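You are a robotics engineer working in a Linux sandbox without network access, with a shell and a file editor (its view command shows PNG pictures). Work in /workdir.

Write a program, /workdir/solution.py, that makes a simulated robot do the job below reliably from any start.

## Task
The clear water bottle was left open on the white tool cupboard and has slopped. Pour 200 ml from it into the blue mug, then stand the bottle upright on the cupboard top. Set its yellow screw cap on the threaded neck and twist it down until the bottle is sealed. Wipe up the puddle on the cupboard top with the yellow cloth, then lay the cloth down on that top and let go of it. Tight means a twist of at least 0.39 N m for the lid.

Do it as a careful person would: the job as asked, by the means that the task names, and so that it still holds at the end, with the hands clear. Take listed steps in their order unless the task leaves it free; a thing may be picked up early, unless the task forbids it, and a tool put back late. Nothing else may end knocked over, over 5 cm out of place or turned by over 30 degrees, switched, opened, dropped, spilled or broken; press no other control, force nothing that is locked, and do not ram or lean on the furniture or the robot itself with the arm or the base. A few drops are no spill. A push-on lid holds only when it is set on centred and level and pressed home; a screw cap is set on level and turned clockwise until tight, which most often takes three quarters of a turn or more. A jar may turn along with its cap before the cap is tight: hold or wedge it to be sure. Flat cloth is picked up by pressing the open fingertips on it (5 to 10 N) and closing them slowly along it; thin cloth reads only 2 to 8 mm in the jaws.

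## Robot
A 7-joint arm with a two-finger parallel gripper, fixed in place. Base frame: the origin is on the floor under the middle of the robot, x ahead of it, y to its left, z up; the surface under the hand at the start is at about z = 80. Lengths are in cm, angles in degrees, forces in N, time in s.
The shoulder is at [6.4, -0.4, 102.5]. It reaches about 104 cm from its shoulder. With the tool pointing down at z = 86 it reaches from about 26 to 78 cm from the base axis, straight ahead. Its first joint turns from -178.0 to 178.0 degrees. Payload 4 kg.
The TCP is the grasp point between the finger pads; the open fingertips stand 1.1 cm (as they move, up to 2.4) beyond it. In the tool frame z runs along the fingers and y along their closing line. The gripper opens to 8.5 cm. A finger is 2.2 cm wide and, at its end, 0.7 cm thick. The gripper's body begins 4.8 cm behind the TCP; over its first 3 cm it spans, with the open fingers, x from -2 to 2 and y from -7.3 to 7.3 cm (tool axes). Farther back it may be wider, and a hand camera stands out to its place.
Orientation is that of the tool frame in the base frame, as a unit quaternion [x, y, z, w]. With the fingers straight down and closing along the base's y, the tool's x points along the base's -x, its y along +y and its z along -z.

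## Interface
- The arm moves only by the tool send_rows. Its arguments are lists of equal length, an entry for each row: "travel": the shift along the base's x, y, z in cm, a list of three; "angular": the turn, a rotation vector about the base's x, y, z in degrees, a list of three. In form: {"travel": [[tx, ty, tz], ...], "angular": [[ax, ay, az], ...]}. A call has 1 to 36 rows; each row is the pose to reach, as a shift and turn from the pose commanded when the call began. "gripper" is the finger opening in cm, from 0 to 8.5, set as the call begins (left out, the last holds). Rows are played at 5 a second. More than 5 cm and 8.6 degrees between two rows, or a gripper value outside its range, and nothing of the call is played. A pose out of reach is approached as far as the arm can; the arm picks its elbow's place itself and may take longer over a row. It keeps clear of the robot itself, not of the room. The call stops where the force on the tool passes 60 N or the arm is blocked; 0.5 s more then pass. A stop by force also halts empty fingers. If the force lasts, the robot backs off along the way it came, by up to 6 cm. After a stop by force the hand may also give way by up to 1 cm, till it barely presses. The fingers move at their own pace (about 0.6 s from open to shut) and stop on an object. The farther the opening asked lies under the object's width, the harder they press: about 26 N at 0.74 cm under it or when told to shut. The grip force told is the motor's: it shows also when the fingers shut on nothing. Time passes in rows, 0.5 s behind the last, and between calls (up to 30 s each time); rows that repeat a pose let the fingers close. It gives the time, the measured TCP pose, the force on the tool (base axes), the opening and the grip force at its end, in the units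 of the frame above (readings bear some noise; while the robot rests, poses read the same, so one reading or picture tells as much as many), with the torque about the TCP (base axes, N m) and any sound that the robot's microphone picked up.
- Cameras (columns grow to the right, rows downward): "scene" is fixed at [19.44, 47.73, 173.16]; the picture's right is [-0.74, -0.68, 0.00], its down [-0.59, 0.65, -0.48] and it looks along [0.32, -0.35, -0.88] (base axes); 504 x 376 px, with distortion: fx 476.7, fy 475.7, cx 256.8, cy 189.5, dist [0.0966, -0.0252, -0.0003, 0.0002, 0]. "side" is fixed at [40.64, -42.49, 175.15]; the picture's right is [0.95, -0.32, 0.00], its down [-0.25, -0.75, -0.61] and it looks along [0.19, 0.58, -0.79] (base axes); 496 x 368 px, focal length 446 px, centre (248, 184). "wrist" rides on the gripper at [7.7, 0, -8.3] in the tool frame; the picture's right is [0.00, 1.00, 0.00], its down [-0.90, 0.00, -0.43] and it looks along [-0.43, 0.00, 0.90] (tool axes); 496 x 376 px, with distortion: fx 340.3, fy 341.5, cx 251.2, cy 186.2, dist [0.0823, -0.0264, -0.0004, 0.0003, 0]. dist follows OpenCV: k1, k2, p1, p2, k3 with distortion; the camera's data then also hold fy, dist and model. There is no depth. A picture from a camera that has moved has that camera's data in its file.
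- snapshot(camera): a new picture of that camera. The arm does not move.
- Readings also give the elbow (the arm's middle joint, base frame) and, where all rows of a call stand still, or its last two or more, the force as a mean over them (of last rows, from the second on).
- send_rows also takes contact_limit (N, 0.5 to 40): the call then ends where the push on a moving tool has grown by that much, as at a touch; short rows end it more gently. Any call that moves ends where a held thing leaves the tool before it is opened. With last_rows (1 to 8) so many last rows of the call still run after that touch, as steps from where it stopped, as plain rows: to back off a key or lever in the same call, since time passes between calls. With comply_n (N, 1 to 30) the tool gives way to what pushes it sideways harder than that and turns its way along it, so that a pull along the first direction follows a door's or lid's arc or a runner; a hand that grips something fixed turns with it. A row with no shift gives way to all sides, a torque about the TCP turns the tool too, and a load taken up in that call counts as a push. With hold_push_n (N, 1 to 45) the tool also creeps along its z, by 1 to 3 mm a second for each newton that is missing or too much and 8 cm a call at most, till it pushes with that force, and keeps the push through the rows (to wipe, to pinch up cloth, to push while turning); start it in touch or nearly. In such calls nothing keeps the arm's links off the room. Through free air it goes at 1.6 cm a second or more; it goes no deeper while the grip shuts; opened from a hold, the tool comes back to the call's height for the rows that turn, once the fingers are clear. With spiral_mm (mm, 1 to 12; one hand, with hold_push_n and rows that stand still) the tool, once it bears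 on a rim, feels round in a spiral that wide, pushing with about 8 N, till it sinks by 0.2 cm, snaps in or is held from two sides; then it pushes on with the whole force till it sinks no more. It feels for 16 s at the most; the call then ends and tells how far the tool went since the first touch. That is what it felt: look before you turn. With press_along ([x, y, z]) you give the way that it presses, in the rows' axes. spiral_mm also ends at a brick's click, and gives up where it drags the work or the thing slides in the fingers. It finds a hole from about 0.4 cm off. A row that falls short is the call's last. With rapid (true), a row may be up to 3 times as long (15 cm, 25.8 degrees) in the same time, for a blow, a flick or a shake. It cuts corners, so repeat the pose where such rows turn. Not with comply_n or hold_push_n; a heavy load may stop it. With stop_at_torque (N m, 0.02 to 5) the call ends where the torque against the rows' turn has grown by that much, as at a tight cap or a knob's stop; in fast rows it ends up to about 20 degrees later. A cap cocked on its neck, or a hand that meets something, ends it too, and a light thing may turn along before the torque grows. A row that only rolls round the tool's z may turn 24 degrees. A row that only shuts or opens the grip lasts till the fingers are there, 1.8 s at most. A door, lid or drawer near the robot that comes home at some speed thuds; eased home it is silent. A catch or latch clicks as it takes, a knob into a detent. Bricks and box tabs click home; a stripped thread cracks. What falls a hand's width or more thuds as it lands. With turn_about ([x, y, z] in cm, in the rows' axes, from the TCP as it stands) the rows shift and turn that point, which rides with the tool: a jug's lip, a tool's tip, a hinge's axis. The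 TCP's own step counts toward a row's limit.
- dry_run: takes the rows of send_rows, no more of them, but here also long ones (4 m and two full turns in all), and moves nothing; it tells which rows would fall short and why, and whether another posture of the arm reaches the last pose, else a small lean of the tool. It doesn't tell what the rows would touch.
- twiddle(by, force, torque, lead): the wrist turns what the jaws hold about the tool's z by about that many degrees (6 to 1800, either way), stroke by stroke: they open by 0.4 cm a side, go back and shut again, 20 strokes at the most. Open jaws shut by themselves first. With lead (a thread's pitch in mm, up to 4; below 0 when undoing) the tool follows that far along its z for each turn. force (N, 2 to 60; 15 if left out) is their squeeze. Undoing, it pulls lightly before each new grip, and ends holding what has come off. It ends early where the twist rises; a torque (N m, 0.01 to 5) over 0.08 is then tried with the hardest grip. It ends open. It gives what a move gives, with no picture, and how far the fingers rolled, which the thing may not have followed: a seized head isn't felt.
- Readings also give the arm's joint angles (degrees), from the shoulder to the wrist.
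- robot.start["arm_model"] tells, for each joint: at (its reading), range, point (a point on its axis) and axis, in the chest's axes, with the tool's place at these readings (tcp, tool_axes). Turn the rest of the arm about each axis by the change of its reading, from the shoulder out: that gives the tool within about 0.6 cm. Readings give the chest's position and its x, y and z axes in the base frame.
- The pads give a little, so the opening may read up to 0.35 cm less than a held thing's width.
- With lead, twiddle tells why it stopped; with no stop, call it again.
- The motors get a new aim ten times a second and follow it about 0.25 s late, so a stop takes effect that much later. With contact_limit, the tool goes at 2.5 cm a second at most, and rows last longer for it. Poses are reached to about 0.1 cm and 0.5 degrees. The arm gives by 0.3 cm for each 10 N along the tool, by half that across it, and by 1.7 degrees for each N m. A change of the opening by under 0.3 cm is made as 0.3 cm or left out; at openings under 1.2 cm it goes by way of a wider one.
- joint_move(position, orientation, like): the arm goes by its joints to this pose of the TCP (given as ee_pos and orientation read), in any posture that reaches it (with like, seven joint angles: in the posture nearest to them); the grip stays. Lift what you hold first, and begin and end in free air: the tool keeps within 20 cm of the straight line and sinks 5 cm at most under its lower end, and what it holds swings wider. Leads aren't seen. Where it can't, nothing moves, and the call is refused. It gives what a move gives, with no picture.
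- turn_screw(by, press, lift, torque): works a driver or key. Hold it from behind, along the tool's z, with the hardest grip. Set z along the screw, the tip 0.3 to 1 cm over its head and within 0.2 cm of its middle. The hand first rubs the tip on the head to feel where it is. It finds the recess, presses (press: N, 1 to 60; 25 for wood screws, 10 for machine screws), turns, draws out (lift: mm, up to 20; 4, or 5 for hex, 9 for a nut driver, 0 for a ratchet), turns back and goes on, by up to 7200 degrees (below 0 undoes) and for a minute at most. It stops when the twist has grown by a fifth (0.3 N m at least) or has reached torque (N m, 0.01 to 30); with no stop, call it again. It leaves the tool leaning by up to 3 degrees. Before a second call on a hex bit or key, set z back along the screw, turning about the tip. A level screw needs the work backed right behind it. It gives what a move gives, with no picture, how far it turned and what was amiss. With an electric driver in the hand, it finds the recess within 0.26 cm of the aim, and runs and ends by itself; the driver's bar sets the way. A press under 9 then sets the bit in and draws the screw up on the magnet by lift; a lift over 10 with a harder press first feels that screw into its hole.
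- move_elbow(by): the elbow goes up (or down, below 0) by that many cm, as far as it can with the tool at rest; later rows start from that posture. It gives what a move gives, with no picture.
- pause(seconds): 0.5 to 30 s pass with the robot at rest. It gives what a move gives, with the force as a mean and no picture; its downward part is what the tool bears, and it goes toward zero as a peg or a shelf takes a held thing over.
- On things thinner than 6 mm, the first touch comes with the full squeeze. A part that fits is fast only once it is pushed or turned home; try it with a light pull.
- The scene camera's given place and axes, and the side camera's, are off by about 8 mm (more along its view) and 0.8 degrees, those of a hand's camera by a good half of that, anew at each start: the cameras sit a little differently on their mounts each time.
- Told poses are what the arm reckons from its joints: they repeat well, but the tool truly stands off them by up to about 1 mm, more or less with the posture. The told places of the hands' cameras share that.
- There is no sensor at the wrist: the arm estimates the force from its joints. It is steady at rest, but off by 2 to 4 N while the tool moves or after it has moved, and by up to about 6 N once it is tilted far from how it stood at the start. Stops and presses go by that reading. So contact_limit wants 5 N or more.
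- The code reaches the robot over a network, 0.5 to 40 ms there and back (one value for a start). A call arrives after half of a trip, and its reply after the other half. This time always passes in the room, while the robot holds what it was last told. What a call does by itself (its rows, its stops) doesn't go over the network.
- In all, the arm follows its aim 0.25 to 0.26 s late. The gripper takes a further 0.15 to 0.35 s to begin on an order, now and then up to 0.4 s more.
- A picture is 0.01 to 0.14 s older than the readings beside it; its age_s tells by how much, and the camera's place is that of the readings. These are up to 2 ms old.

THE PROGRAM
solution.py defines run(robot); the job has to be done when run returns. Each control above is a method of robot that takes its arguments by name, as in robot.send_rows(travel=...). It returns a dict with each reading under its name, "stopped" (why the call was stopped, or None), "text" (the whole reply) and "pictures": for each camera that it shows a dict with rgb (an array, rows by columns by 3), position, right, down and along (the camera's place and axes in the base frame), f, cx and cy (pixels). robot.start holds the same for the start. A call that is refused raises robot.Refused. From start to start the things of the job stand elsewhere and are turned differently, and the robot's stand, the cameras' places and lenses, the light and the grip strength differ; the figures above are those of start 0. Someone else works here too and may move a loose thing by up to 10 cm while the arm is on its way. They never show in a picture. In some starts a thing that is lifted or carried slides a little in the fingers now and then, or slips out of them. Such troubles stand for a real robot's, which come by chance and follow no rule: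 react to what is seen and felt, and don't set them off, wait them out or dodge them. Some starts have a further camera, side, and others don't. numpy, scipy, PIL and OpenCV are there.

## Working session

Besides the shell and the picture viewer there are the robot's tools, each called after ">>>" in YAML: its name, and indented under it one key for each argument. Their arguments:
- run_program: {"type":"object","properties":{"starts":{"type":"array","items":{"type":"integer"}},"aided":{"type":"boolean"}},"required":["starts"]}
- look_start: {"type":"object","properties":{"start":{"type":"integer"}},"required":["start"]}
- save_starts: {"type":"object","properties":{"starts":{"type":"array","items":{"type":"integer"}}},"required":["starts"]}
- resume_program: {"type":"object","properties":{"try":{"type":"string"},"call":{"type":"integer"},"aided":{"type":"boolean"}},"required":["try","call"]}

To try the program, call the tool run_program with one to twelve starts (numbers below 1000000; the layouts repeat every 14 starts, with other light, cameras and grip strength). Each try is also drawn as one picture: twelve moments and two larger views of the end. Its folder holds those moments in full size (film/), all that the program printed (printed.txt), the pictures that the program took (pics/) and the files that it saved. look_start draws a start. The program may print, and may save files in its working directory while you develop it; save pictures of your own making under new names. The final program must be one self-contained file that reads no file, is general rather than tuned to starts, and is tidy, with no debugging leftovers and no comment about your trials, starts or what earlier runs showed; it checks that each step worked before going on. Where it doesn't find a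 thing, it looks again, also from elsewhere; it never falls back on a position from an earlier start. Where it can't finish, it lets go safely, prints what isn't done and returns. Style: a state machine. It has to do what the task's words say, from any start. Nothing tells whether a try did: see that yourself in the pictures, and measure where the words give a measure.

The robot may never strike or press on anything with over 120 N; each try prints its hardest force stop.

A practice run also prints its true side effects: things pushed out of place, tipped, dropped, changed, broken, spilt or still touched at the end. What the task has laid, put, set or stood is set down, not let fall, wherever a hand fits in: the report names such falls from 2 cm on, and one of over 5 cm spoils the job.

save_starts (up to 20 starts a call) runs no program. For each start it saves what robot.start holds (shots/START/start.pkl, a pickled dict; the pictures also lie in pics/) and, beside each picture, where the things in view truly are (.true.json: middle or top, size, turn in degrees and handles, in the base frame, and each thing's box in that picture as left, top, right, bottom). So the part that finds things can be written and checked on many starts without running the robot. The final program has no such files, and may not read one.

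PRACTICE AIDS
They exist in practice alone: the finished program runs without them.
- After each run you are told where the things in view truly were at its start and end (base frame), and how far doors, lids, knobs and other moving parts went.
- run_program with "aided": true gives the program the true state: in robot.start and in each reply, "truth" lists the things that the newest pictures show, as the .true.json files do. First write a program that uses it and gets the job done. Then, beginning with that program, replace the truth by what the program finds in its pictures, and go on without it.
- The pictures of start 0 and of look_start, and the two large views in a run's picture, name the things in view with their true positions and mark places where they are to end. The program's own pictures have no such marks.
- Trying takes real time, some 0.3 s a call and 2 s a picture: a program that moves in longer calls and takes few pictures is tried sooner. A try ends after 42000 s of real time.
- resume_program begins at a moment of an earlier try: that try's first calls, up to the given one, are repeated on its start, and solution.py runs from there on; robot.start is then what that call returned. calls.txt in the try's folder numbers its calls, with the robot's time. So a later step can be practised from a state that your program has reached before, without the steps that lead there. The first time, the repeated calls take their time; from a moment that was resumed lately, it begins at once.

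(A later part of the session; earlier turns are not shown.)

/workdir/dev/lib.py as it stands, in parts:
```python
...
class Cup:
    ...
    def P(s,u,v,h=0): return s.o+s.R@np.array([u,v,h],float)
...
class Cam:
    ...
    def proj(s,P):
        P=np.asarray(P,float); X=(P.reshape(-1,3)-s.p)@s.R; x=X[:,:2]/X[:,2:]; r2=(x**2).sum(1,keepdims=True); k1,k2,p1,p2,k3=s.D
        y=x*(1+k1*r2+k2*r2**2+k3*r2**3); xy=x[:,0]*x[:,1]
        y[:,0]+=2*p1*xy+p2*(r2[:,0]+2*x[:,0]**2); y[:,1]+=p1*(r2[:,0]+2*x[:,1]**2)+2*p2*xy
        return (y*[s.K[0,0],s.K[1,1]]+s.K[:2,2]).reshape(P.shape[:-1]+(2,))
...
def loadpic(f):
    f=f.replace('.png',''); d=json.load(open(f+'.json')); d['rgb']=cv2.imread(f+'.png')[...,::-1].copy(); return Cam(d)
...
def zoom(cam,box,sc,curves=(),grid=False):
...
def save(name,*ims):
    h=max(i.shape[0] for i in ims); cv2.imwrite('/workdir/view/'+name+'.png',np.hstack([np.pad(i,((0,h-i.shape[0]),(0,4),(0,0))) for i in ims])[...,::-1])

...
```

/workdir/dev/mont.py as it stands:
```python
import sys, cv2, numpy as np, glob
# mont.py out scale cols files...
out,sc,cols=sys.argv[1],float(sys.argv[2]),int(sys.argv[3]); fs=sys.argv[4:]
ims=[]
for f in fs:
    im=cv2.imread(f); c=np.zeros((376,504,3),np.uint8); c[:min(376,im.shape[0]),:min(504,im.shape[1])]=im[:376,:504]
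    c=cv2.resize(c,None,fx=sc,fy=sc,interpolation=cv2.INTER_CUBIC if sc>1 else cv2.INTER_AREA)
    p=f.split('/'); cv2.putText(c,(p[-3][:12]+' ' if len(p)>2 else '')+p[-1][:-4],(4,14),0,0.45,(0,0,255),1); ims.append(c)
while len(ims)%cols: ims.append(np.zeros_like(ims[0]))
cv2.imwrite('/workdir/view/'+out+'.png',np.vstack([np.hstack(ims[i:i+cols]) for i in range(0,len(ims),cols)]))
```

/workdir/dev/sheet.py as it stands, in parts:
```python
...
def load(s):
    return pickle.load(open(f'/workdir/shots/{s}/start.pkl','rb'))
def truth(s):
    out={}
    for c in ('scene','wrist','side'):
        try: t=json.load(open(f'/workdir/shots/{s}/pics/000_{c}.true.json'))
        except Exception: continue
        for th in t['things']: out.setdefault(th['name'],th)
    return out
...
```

```bash
cd /workdir; cut -c1-200 runs/023_start0/printed.txt; python3 - <<'EOF'
import sys; sys.path.insert(0,'dev')
from lib import *; from sheet import *
d=load(0); print(d['arm_model']); print([k for k in d]); print({k:v for k,v in d['pictures']['wrist'].items() if k!='rgb'})
t=truth(0)
for n,th in t.items(): print(n,{k:v for k,v in th.items() if k not in('name','box')})
EOF
```

```text
grip F [ 1.4 -0.1 -0.1] Tt 0.02 w 3.12 | cap in tool [0.  0.  1.7] bot [-18.    9.2  10.7] 0 rel 243.0  
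STOPPED stopped in row 33: the force on the tool changed by as much as was asked; the commanded pose now lies on the row's line, as far along as the tool got
push F [ -8.5 -11.1  16.2] Tt 0.01 w 3.12 | cap in tool [ 0.1 -0.   1.7] bot [-12.6  14.4  10.1] 38 rel 242.0  
4.3 T 0.34 F [ -2.5   1.7 -25.5] w 3.12 padslip -0.2 rel+ 4.8 tilt 37 [0.2 0.  1.7]
9.0 T 0.37 F [ -3.6  -0.1 -21.4] w 3.12 padslip -0.0 rel+ 9.6 tilt 37 [0.1 0.  1.7]
13.9 T 0.44 F [ -3.4   0.6 -24.7] w 3.12 padslip 0.3 rel+ 11.8 tilt 37 [ 0.  -0.   1.6]
19.0 T 0.56 F [ -2.2   0.9 -24.8] w 3.17 padslip 0.9 rel+ 15.2 tilt 37 [ 0.1 -0.   1.6]
24.2 T 0.42 F [ -2.4  -1.4 -25.9] w 3.17 padslip 1.7 rel+ 14.9 tilt 37 [ 0.1 -0.   1.6]
29.5 T 0.31 F [ -4.    0.8 -23.2] w 3.17 padslip 1.7 rel+ 14.5 tilt 37 [0.1 0.  1.6]
34.0 T 0.38 F [ -2.    1.7 -21. ] w 3.19 padslip 2.3 rel+ 15.4 tilt 37 [-0.   0.1  1.5]
39.1 T 0.39 F [ -3.3   3.6 -24.1] w 3.24 padslip 5.4 rel+ 15.3 tilt 37 [-0.   0.   1.4]
44.0 T 0.37 F [ -1.9   3.7 -23.3] w 3.24 padslip 9.4 rel+ 15.2 tilt 36 [-0.  -0.1  1.4]
49.0 T 0.41 F [ -2.4   3.8 -24.3] w 3.24 padslip 14.4 rel+ 15.2 tilt 36 [-0.2 -0.   1.3]
54.3 T 0.36 F [ -1.4   3.3 -23.2] w 3.24 padslip 19.6 rel+ 15.1 tilt 36 [-0.3 -0.   1.2]
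59.2 T 0.28 F [ -0.9   5.5 -21.1] w 3.19 padslip 23.4 rel+ 16.1 tilt 36 [-0.3 -0.   1.2]
63.9 T 0.37 F [ -0.5   4.3 -23.1] w 3.19 padslip 27.3 rel+ 15.9 tilt 36 [-0.4  0.   1.1]
69.1 T 0.39 F [ -0.8   4.4 -19.5] w 3.19 padslip 29.4 rel+ 15.7 tilt 35 [-0.4 -0.   1. ]
upright F [-0.4 -0.7 -1.4] Tt -0.04 w 3.12 | cap in tool [-0.4  0.   1.1] bot [-17.6   8.6  11.5] 3 rel 256.0  
open F [1.1 1.2 0.3] Tt -0.06 w 4.61 | cap in tool [-0.3 -1.   5.7] bot [-17.9   8.   10.6] 0 rel 256.0  
{'at': [47.43, 2.63, -0.23, 85.01, 0.02, 92.42, 132.42], 'range': [[-175.0, 175.0], [-126.0, 126.0], [-175.0, 175.0], [2.0, 145.0], [-175.0, 175.0], [-117.0, 117.0], [-175.0, 175.0]], 'point': [[6.0, 0.0, -12.84], [6.4, -0.36, 0.0], [7.52, -0.08, 21.02], [7.7, 1.06, 42.03], [21.25, 16.88, 42.89], [28.37, 24.71, 43.33], [28.35, 24.71, 26.58]], 'axis': [[0.0, 0.0, 1.0], [-0.7365, 0.6765, 0.0], [-0.031, -0.0338, -0.9989], [-0.7392, 0.6735, 0.0002], [-0.673, -0.7385, -0.0413], [-0.7392, 0.6735, -0.0001], [0.0005, 0.0007, 1.0]], 'slides': [False, False, False, False, False, False, False], 'tcp': [28.34, 24.7, 12.38], 'tool_axes': [[-1.0, -0.0015, 0.0005], [-0.0015, 1.0, -0.0007], [-0.0005, -0.0007, -1.0]]}
['stopped', 'text', 'time', 'ee_pos', 'orientation', 'force', 'wrist_torque', 'grip_width', 'grasp_force', 'joint angles', 'elbow', 'chest position', 'chest axes', 'pictures', 'arm_model']
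{'position': array([ 20.68,  24.73, 123.14]), 'right': array([-0.,  1., -0.]), 'down': array([0.9 , 0.  , 0.43]), 'along': array([ 0.43,  0.  , -0.9 ]), 'f': 340.3, 'cx': 251.2, 'cy': 186.2, 'fy': 341.5, 'dist': array([ 0.08, -0.03, -0.  ,  0.  ,  0.  ]), 'model': 'radial', 'age_s': 0.047}
water bottle {'centre': [65.1, 31.9, 90.6], 'size': [6.4, 6.4, 21.3], 'yaw': 70.0, 'tilt': 0, 'foot_top_z': [80.0, 101.3]}
mug {'centre': [52.3, 46.0, 84.7], 'size': [11.6, 7.8, 9.5], 'yaw': -53.0, 'tilt': 0, 'foot_top_z': [80.0, 89.5], 'handles': [[55.5, 41.7, 85.5]]}
tool cupboard top {'top': [64.8, 11.0, 80.0], 'size': [79.0, 39.0], 'yaw': -45.0}
microfibre cloth {'centre': [42.5, 23.0, 80.3], 'corners': [[42.4, 7.2, 80.3], [58.9, 22.7, 80.5], [43.4, 38.9, 80.3], [27.0, 23.4, 80.4]], 'top_z': 80.5, 'own_corners': [[58.9, 22.7, 80.5], [43.4, 38.9, 80.3], [27.0, 23.4, 80.4], [42.4, 7.2, 80.3]], 'lies_open': 1.0}
```

```bash
cd /workdir; ls runs/004_start0/pics runs/003_start0/pics | tr '\n' ' '; tail -n +43 runs/005_start0/printed.txt | cut -c1-100 | head -40; python3 - <<'EOF'
import sys; sys.path.insert(0,'dev')
from lib import *
import glob
ims=[]
for f in sorted(glob.glob('runs/005_start0/pics/*scene.png'))[2:]+sorted(glob.glob('runs/006_start0/pics/*scene.png'))[1:]:
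    c=loadpic(f); ims.append(zoom(c,(70,230,200,360),3))
n=5
while len(ims)%n: ims.append(ims[0]*0)
save('a',np.vstack([np.hstack(ims[i:i+n]) for i in range(0,len(ims),n)]))
EOF
python3 dev/mont.py b 1 3 runs/005_start0/pics/11[25]_wrist.png $(ls runs/006_start0/pics/*wrist.png | tail -4)
```

```text
runs/003_start0/pics: 000_scene.json 000_scene.png 000_side.json 000_side.png 000_wrist.json 000_wrist.png 002_wrist.json 002_wrist.png 004_wrist.json 004_wrist.png 007_wrist.json 007_wrist.png 009_wrist.json 009_wrist.png 012_wrist.json 012_wrist.png 014_wrist.json 014_wrist.png 016_wrist.json 016_wrist.png 019_scene.json 019_scene.png 020_side.json 020_side.png  runs/004_start0/pics: 000_scene.json 000_scene.png 000_side.json 000_side.png 000_wrist.json 000_wrist.png 003_wrist.json 003_wrist.png 005_wrist.json 005_wrist.png 007_wrist.json 007_wrist.png 010_wrist.json 010_wrist.png 012_wrist.json 012_wrist.png 014_wrist.json 014_wrist.png 016_wrist.json 016_wrist.png 019_wrist.json 019_wrist.png 021_wrist.json 021_wrist.png 025_wrist.json 025_wrist.png 026_side.json 026_side.png 065_wrist.json 065_wrist.png 066_side.json 066_side.png th 82 t 76.4 p [57.88 35.93 91.88] F [ 2.9 -0.1 -5.1] T [ 0.3  -0.02  0.21] w 5.81 14.6 q [  94.1   
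    77.5 [ 2.94 -0.15 -5.16] [ 0.32 -0.03  0.21]
    78.5 [ 2.93 -0.17 -5.13] [ 0.3  -0.03  0.21]
    79.6 [ 2.94 -0.18 -5.09] [ 0.32 -0.02  0.22]
    80.6 [ 2.93 -0.18 -5.07] [ 0.31 -0.03  0.22]
    83.2 [ 2.93 -0.21 -5.06] [ 0.31 -0.04  0.24]
    85.7 [ 2.94 -0.21 -5.06] [ 0.31 -0.03  0.23]
th 84 t 86.9 p [57.78 35.81 92.14] F [ 1.7 -0.5 -4.5] T [ 0.3  -0.05  0.2 ] w 5.81 14.2 q [  94.6  1
    88.0 [ 1.69 -0.51 -4.44] [ 0.31 -0.04  0.17]
    89.0 [ 1.7  -0.53 -4.42] [ 0.3  -0.03  0.21]
    90.1 [ 1.69 -0.55 -4.37] [ 0.31 -0.03  0.19]
    91.1 [ 1.66 -0.54 -4.34] [ 0.3  -0.04  0.19]
    93.7 [ 1.65 -0.54 -4.28] [ 0.29 -0.03  0.19]
    96.2 [ 1.66 -0.56 -4.19] [ 0.3  -0.02  0.21]
up t 102.4 p [56.82 37.89 91.59] F [ 1.7  0.  -4.6] T [ 0.42 -0.12  0.28] w 5.81 13.5 q [  73.2   77
STOPPED stopped in row 8: the force on the tool changed by as much as was asked; the commanded pose 
down t 106.8 p [65.12 31.93 89.49] F [2.  2.5 1.1] T [0.01 0.01 0.15] w 5.81 13.4 q [  56.1   77.8  
look t 111.6 p [ 57.87  24.66 102.86] F [ 1.5  1.9 -0.1] T [-0.05  0.14 -0.01] w 8.52 0.1 q [ 66.8  
look t 113.8 p [ 45.78  42.22 100.67] F [ 1.3  0.7 -2.7] T [ 0.29 -0.09  0.11] w 8.52 0.0 q [101.5  
look t 115.1 p [43.44 39.69 98.11] F [ 1.1  1.1 -0.6] T [0.11 0.13 0.12] w 8.52 0.0 q [ 104.1   55.9
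```

View /workdir/view/a.png

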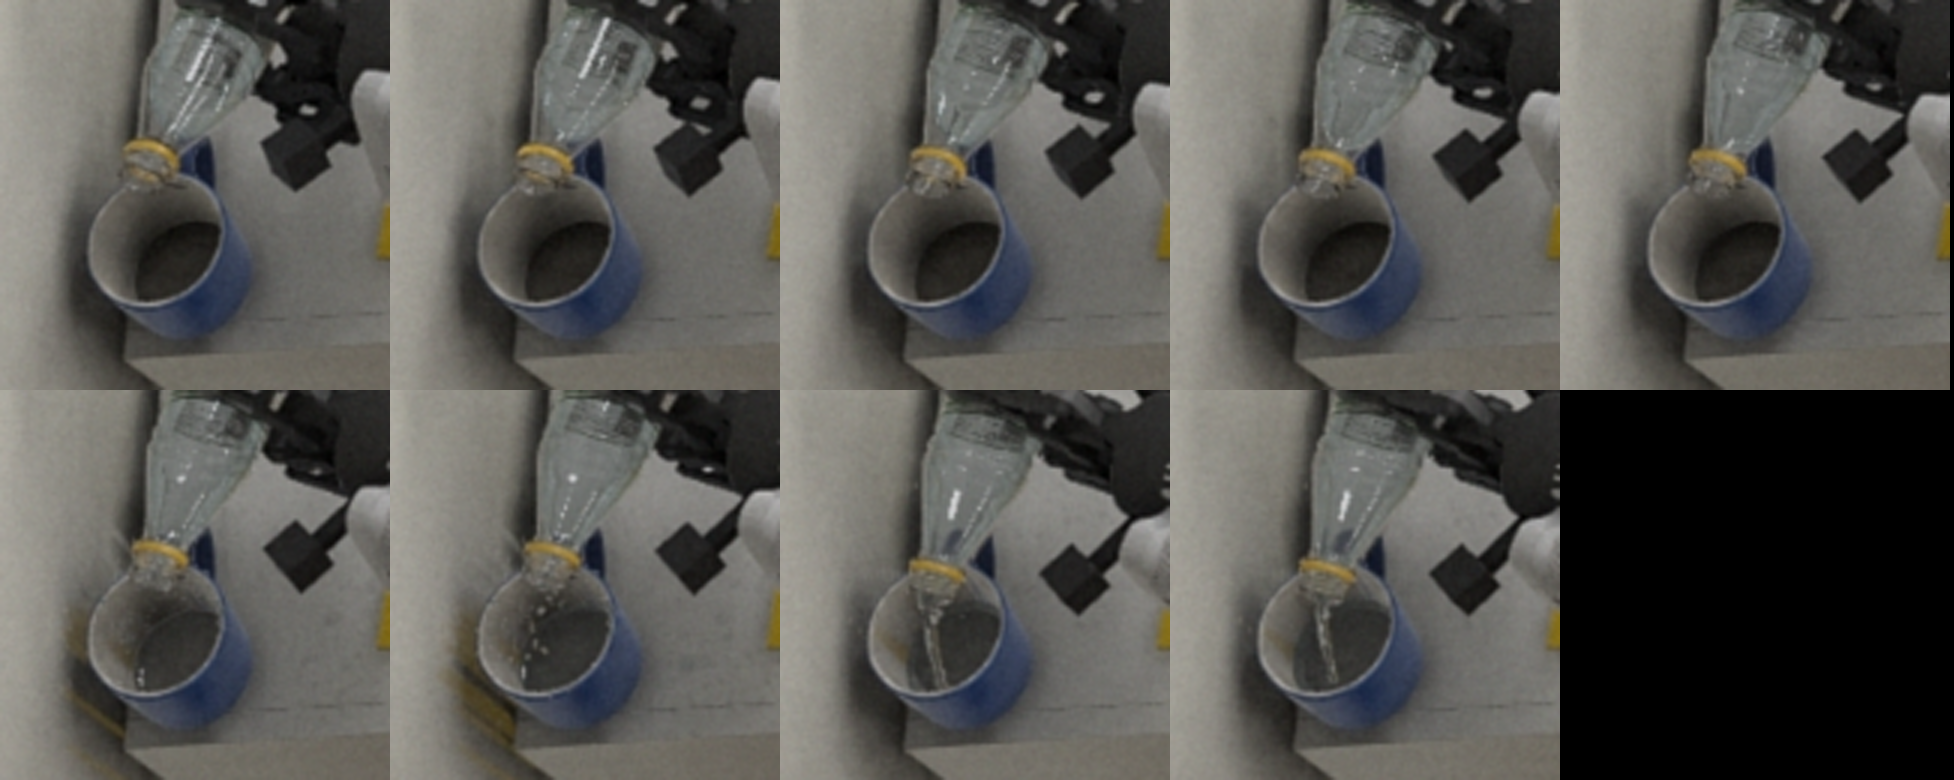

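View /workdir/view/b.png

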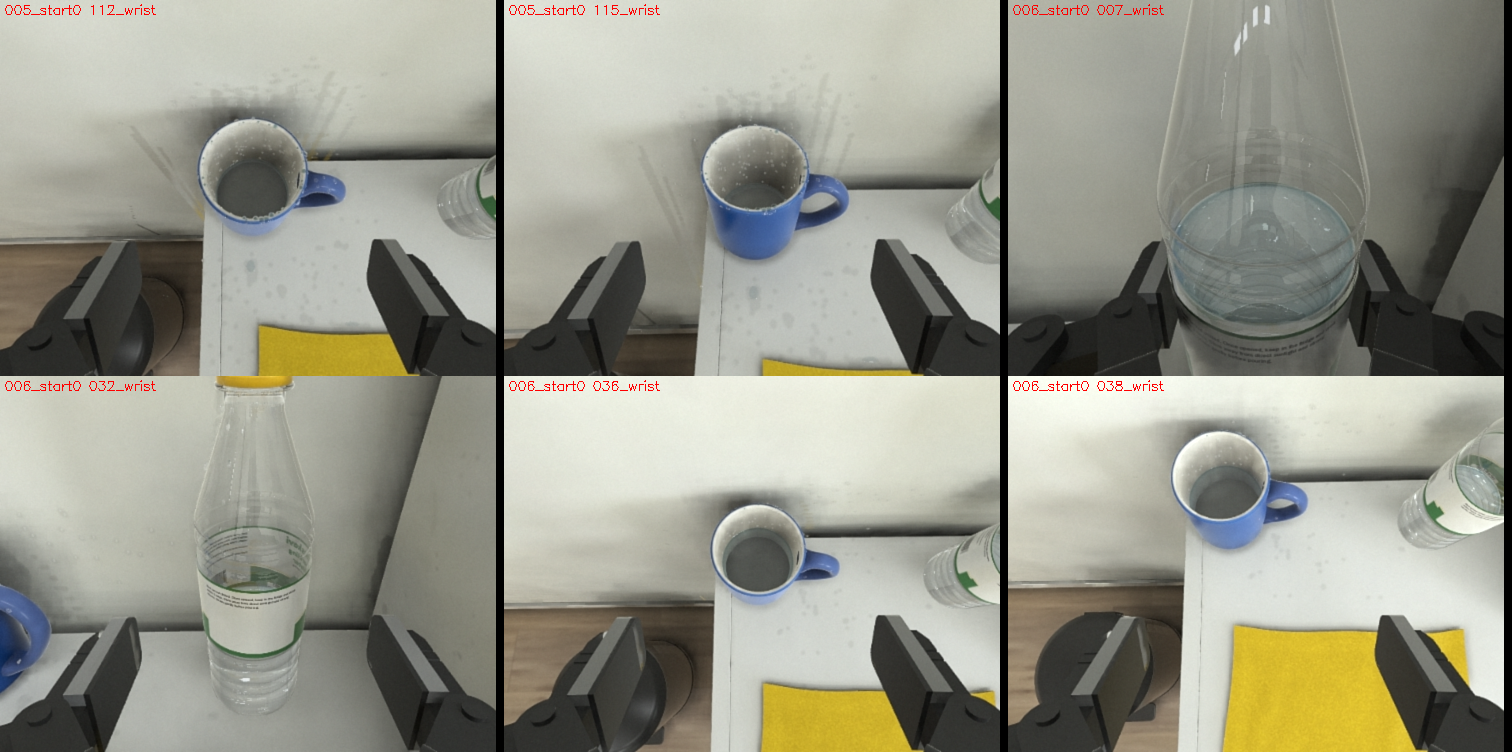

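```bash
cd /workdir; cat > dev/fur.py <<'EOF'
from lib import *
from sheet import *
import glob,sys
c=Cup({'top':[64.8,11,80],'yaw':-45})
def seg(a,b,n=25): return np.array([c.P(*p) for p in np.linspace(a,b,n)])
L,Rr,F,B,H=-5,35.5,3.5,19.5,29
E=[((-39.5,-19.5,0),(39.5,-19.5,0)),((-39.5,19.5,0),(-5,19.5,0)),((-39.5,-19.5,0),(-39.5,19.5,0)),((39.5,-19.5,0),(39.5,19.5,0)),
 ((L,F,0),(L,B,0)),((L,F,0),(Rr,F,0)),((L,F,0),(L,F,H)),((L,F,H),(L,B,H)),((L,F,H),(Rr,F,H)),((L,B,H),(Rr,B,H)),((Rr,F,H),(Rr,B,H)),((Rr,F,0),(Rr,F,H)),((L,B,0),(L,B,H))]
if __name__=='__main__':
    ims=[zoom(loadpic(f),(0,0,496,368),2,[(seg(*e),(255,0,0)) for e in E]) for f in sys.argv[1:]]
    save('a',np.vstack([np.hstack(ims[i:i+2]) for i in range(0,len(ims),2)]))
EOF
python3 dev/mont.py b 0.6 4 runs/003_start0/pics/*wrist.png; cd dev; python3 fur.py ../runs/003_start0/pics/002_wrist.png ../runs/003_start0/pics/004_wrist.png ../runs/003_start0/pics/007_wrist.png ../runs/026_start0/pics/040_side.png
```

```text
Traceback (most recent call last):
  File "/workdir/dev/fur.py", line 10, in <module>
    ims=[zoom(loadpic(f),(0,0,496,368),2,[(seg(*e),(255,0,0)) for e in E]) for f in sys.argv[1:]]
         ~~~~^^^^^^^^^^^^^^^^^^^^^^^^^^^^^^^^^^^^^^^^^^^^^^^^^^^^^^^^^^^^^
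  File "/workdir/dev/lib.py", line 112, in zoom
    cv2.circle(im,(int(round((u-x0+.5)*sc-.5)),int(round((v-y0+.5)*sc-.5))),1,col,-1)
    ~~~~~~~~~~^^^^^^^^^^^^^^^^^^^^^^^^^^^^^^^^^^^^^^^^^^^^^^^^^^^^^^^^^^^^^^^^^^^^^^^
cv2.error: OpenCV(4.12.0) :-1: error: (-5:Bad argument) in function 'circle'
> Overload resolution failed:
>  - Can't parse 'center'. Sequence item with index 0 has a wrong type
>  - Can't parse 'center'. Sequence item with index 0 has a wrong type
```

View /workdir/view/a.png

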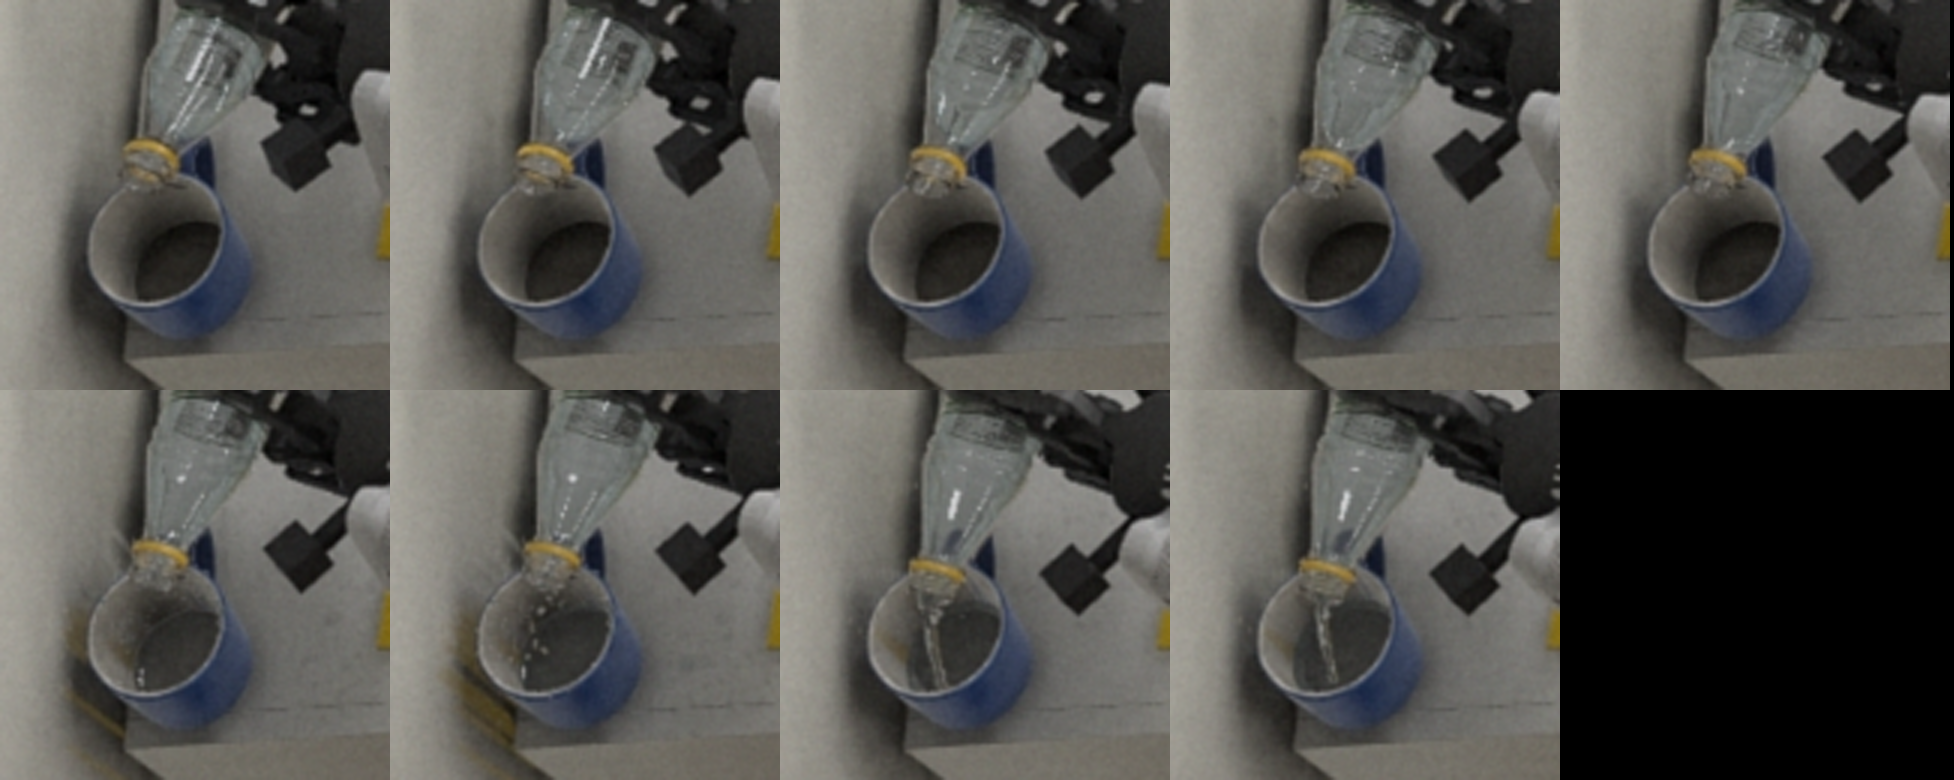

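```bash
cd /workdir/dev; sed -i 's/^            cv2.circle(im,(int(round((u-x0/            if abs(u)<2000 and abs(v)<2000: cv2.circle(im,(int(round((u-x0/' lib.py; python3 fur.py ../runs/003_start0/pics/002_wrist.png ../runs/003_start0/pics/004_wrist.png ../runs/003_start0/pics/007_wrist.png ../runs/026_start0/pics/040_side.png && python3 -c "
import cv2; i=cv2.imread('../view/a.png'); cv2.imwrite('../view/a.png',cv2.resize(i,None,fx=.8,fy=.8,interpolation=cv2.INTER_AREA))"
```

```text
(no output)
```

View /workdir/view/a.png

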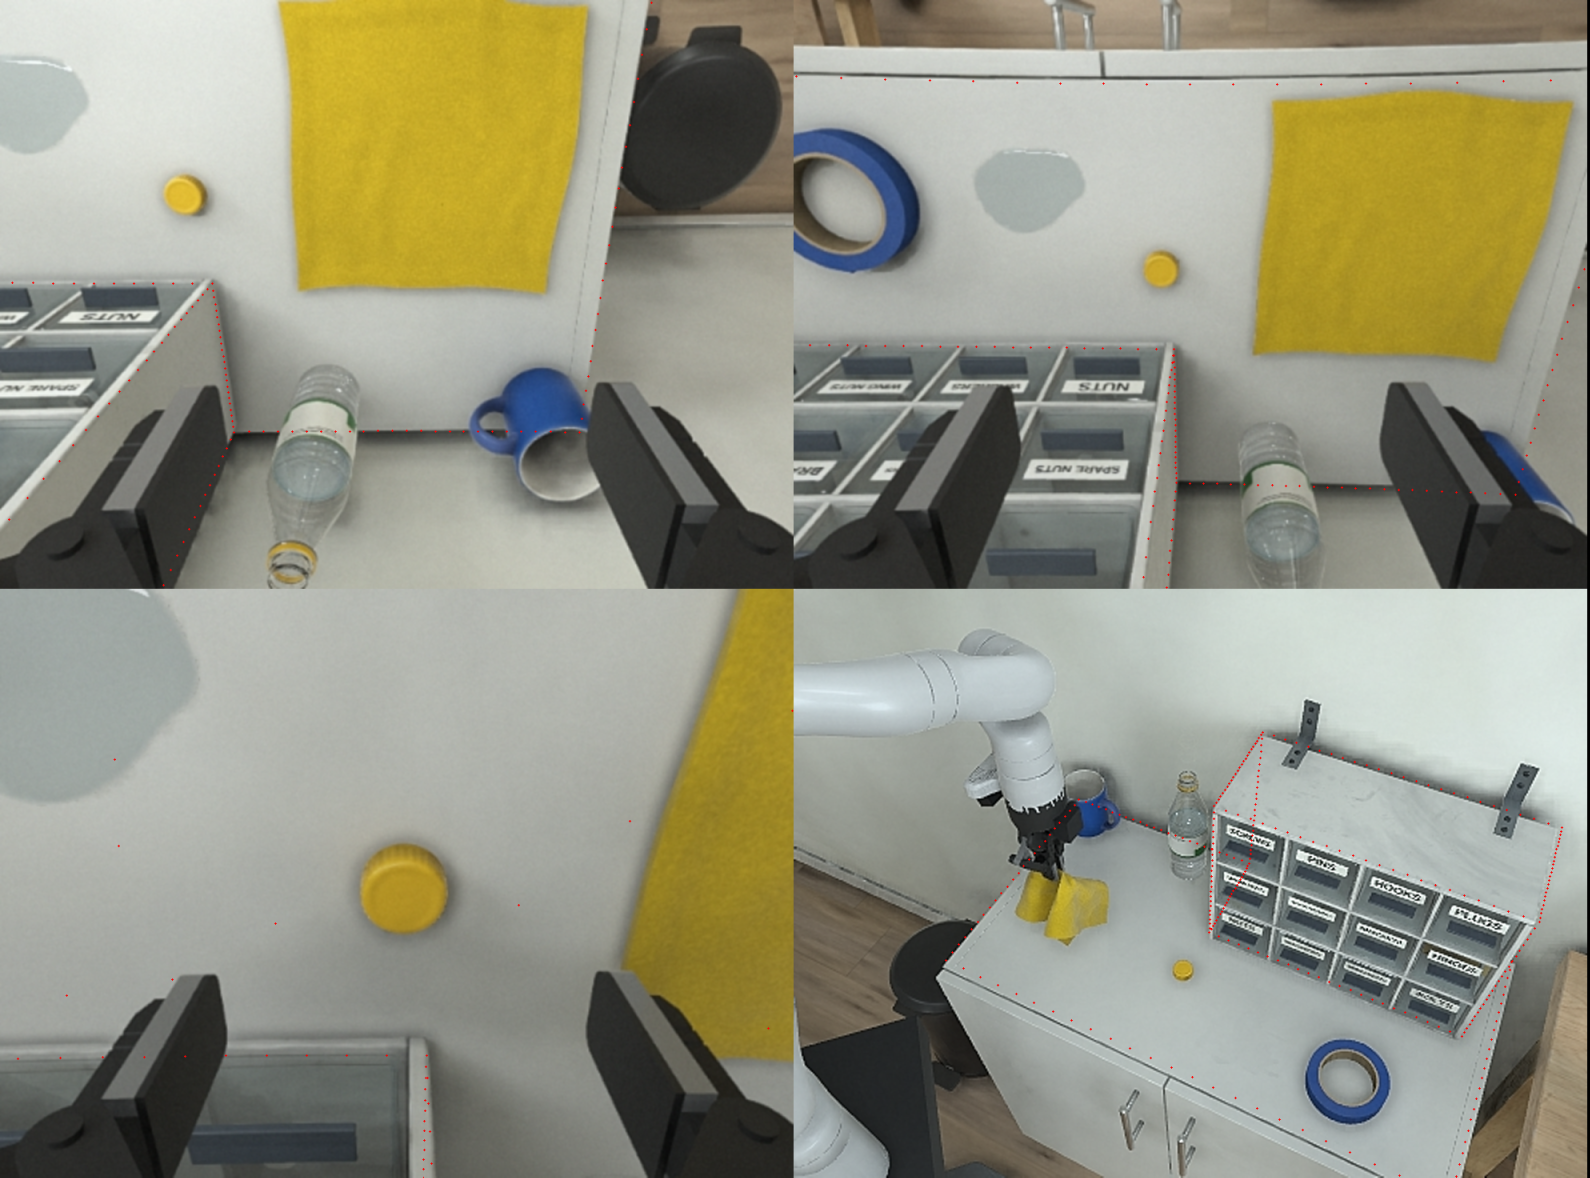

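```bash
cd /workdir/dev; cat > rect.py <<'EOF'
from lib import *
from sheet import *
acc=[];acc2=[]
S=14
U,H=np.meshgrid(np.arange(-10,40,1/S),np.arange(33,-3,-1/S))
U2,V2=np.meshgrid(np.arange(-46,46,1/9),np.arange(28,-28,-1/9))
for s in range(20):
    d=load(s); c=Cup(truth(s)['tool cupboard top'])
    for n,p in d['pictures'].items():
        cam=Cam(p); l=c.L(cam.p); g=np.log(cam.rgb.mean(2)+5).astype(np.float32)
        def samp(P):
            W=P@c.R.T+c.o; uv=cam.proj(W).astype(np.float32); uv[((W-cam.p)@cam.R[:,2])/np.linalg.norm(W-cam.p,axis=-1)<.6]=-9
            r=cv2.remap(g,uv[...,0],uv[...,1],1,borderValue=np.nan); return r-np.nanmedian(r)
        if n!='wrist' and l[1]<-30 and l[0]>-20: acc.append(samp(np.dstack([U,0*U+3.5,H])))
        acc2.append(samp(np.dstack([U2,V2,0*U2])))
def fin(acc,S,x0,y0):
    m=np.nan_to_num(np.nanmedian(acc,0)); im=np.clip(np.exp(m)*160,0,255).astype(np.uint8); im=np.dstack([im]*3).copy()
    for x in range(-45,45,5): cv2.putText(im,str(x),(int((x-x0)*S)+2,20),0,.35,(255,0,0)); cv2.line(im,(int((x-x0)*S),0),(int((x-x0)*S),12),(255,0,0))
    for y in range(-25,35,5): cv2.putText(im,str(y),(14,int((y0-y)*S)+4),0,.35,(255,0,0)); cv2.line(im,(0,int((y0-y)*S)),(12,int((y0-y)*S)),(255,0,0))
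    return im,m
a,m=fin(acc,S,-10,33); b,_=fin(acc2,9,-46,28); save('a',a,b); print(len(acc))
cols=np.concatenate([np.where(abs(U[0]-u)<1.5)[0] for u in (.35,10.1,19.8,29.55)])
print(' '.join('%.1f:%.2f'%(H[i,0],m[i,cols].mean()) for i in range(0,len(H),7)))
EOF
python3 rect.py 2>&1 | grep -v -i warn
```

```text
21
33.0:0.35 32.5:0.34 32.0:0.35 31.5:0.35 31.0:0.36 30.5:0.36 30.0:0.37 29.5:0.35 29.0:0.30 28.5:-0.07 28.0:0.15 27.5:-0.09 27.0:0.02 26.5:0.02 26.0:-0.27 25.5:-0.25 25.0:-0.31 24.5:-0.42 24.0:-0.36 23.5:-0.27 23.0:-0.24 22.5:-0.21 22.0:-0.18 21.5:-0.17 21.0:-0.13 20.5:-0.09 20.0:-0.01 19.5:0.04 19.0:-0.06 18.5:-0.09 18.0:0.02 17.5:0.09 17.0:0.12 16.5:-0.09 16.0:-0.30 15.5:-0.28 15.0:-0.39 14.5:-0.46 14.0:-0.37 13.5:-0.28 13.0:-0.27 12.5:-0.24 12.0:-0.21 11.5:-0.18 11.0:-0.12 10.5:-0.05 10.0:-0.03 9.5:-0.02 9.0:-0.13 8.5:-0.12 8.0:0.00 7.5:0.05 7.0:0.06 6.5:-0.09 6.0:-0.37 5.5:-0.32 5.0:-0.47 4.5:-0.48 4.0:-0.41 3.5:-0.26 3.0:-0.25 2.5:-0.24 2.0:-0.21 1.5:-0.19 1.0:-0.15 0.5:-0.11 0.0:0.01 -0.5:0.10 -1.0:0.15 -1.5:0.17 -2.0:0.19 -2.5:0.20
```

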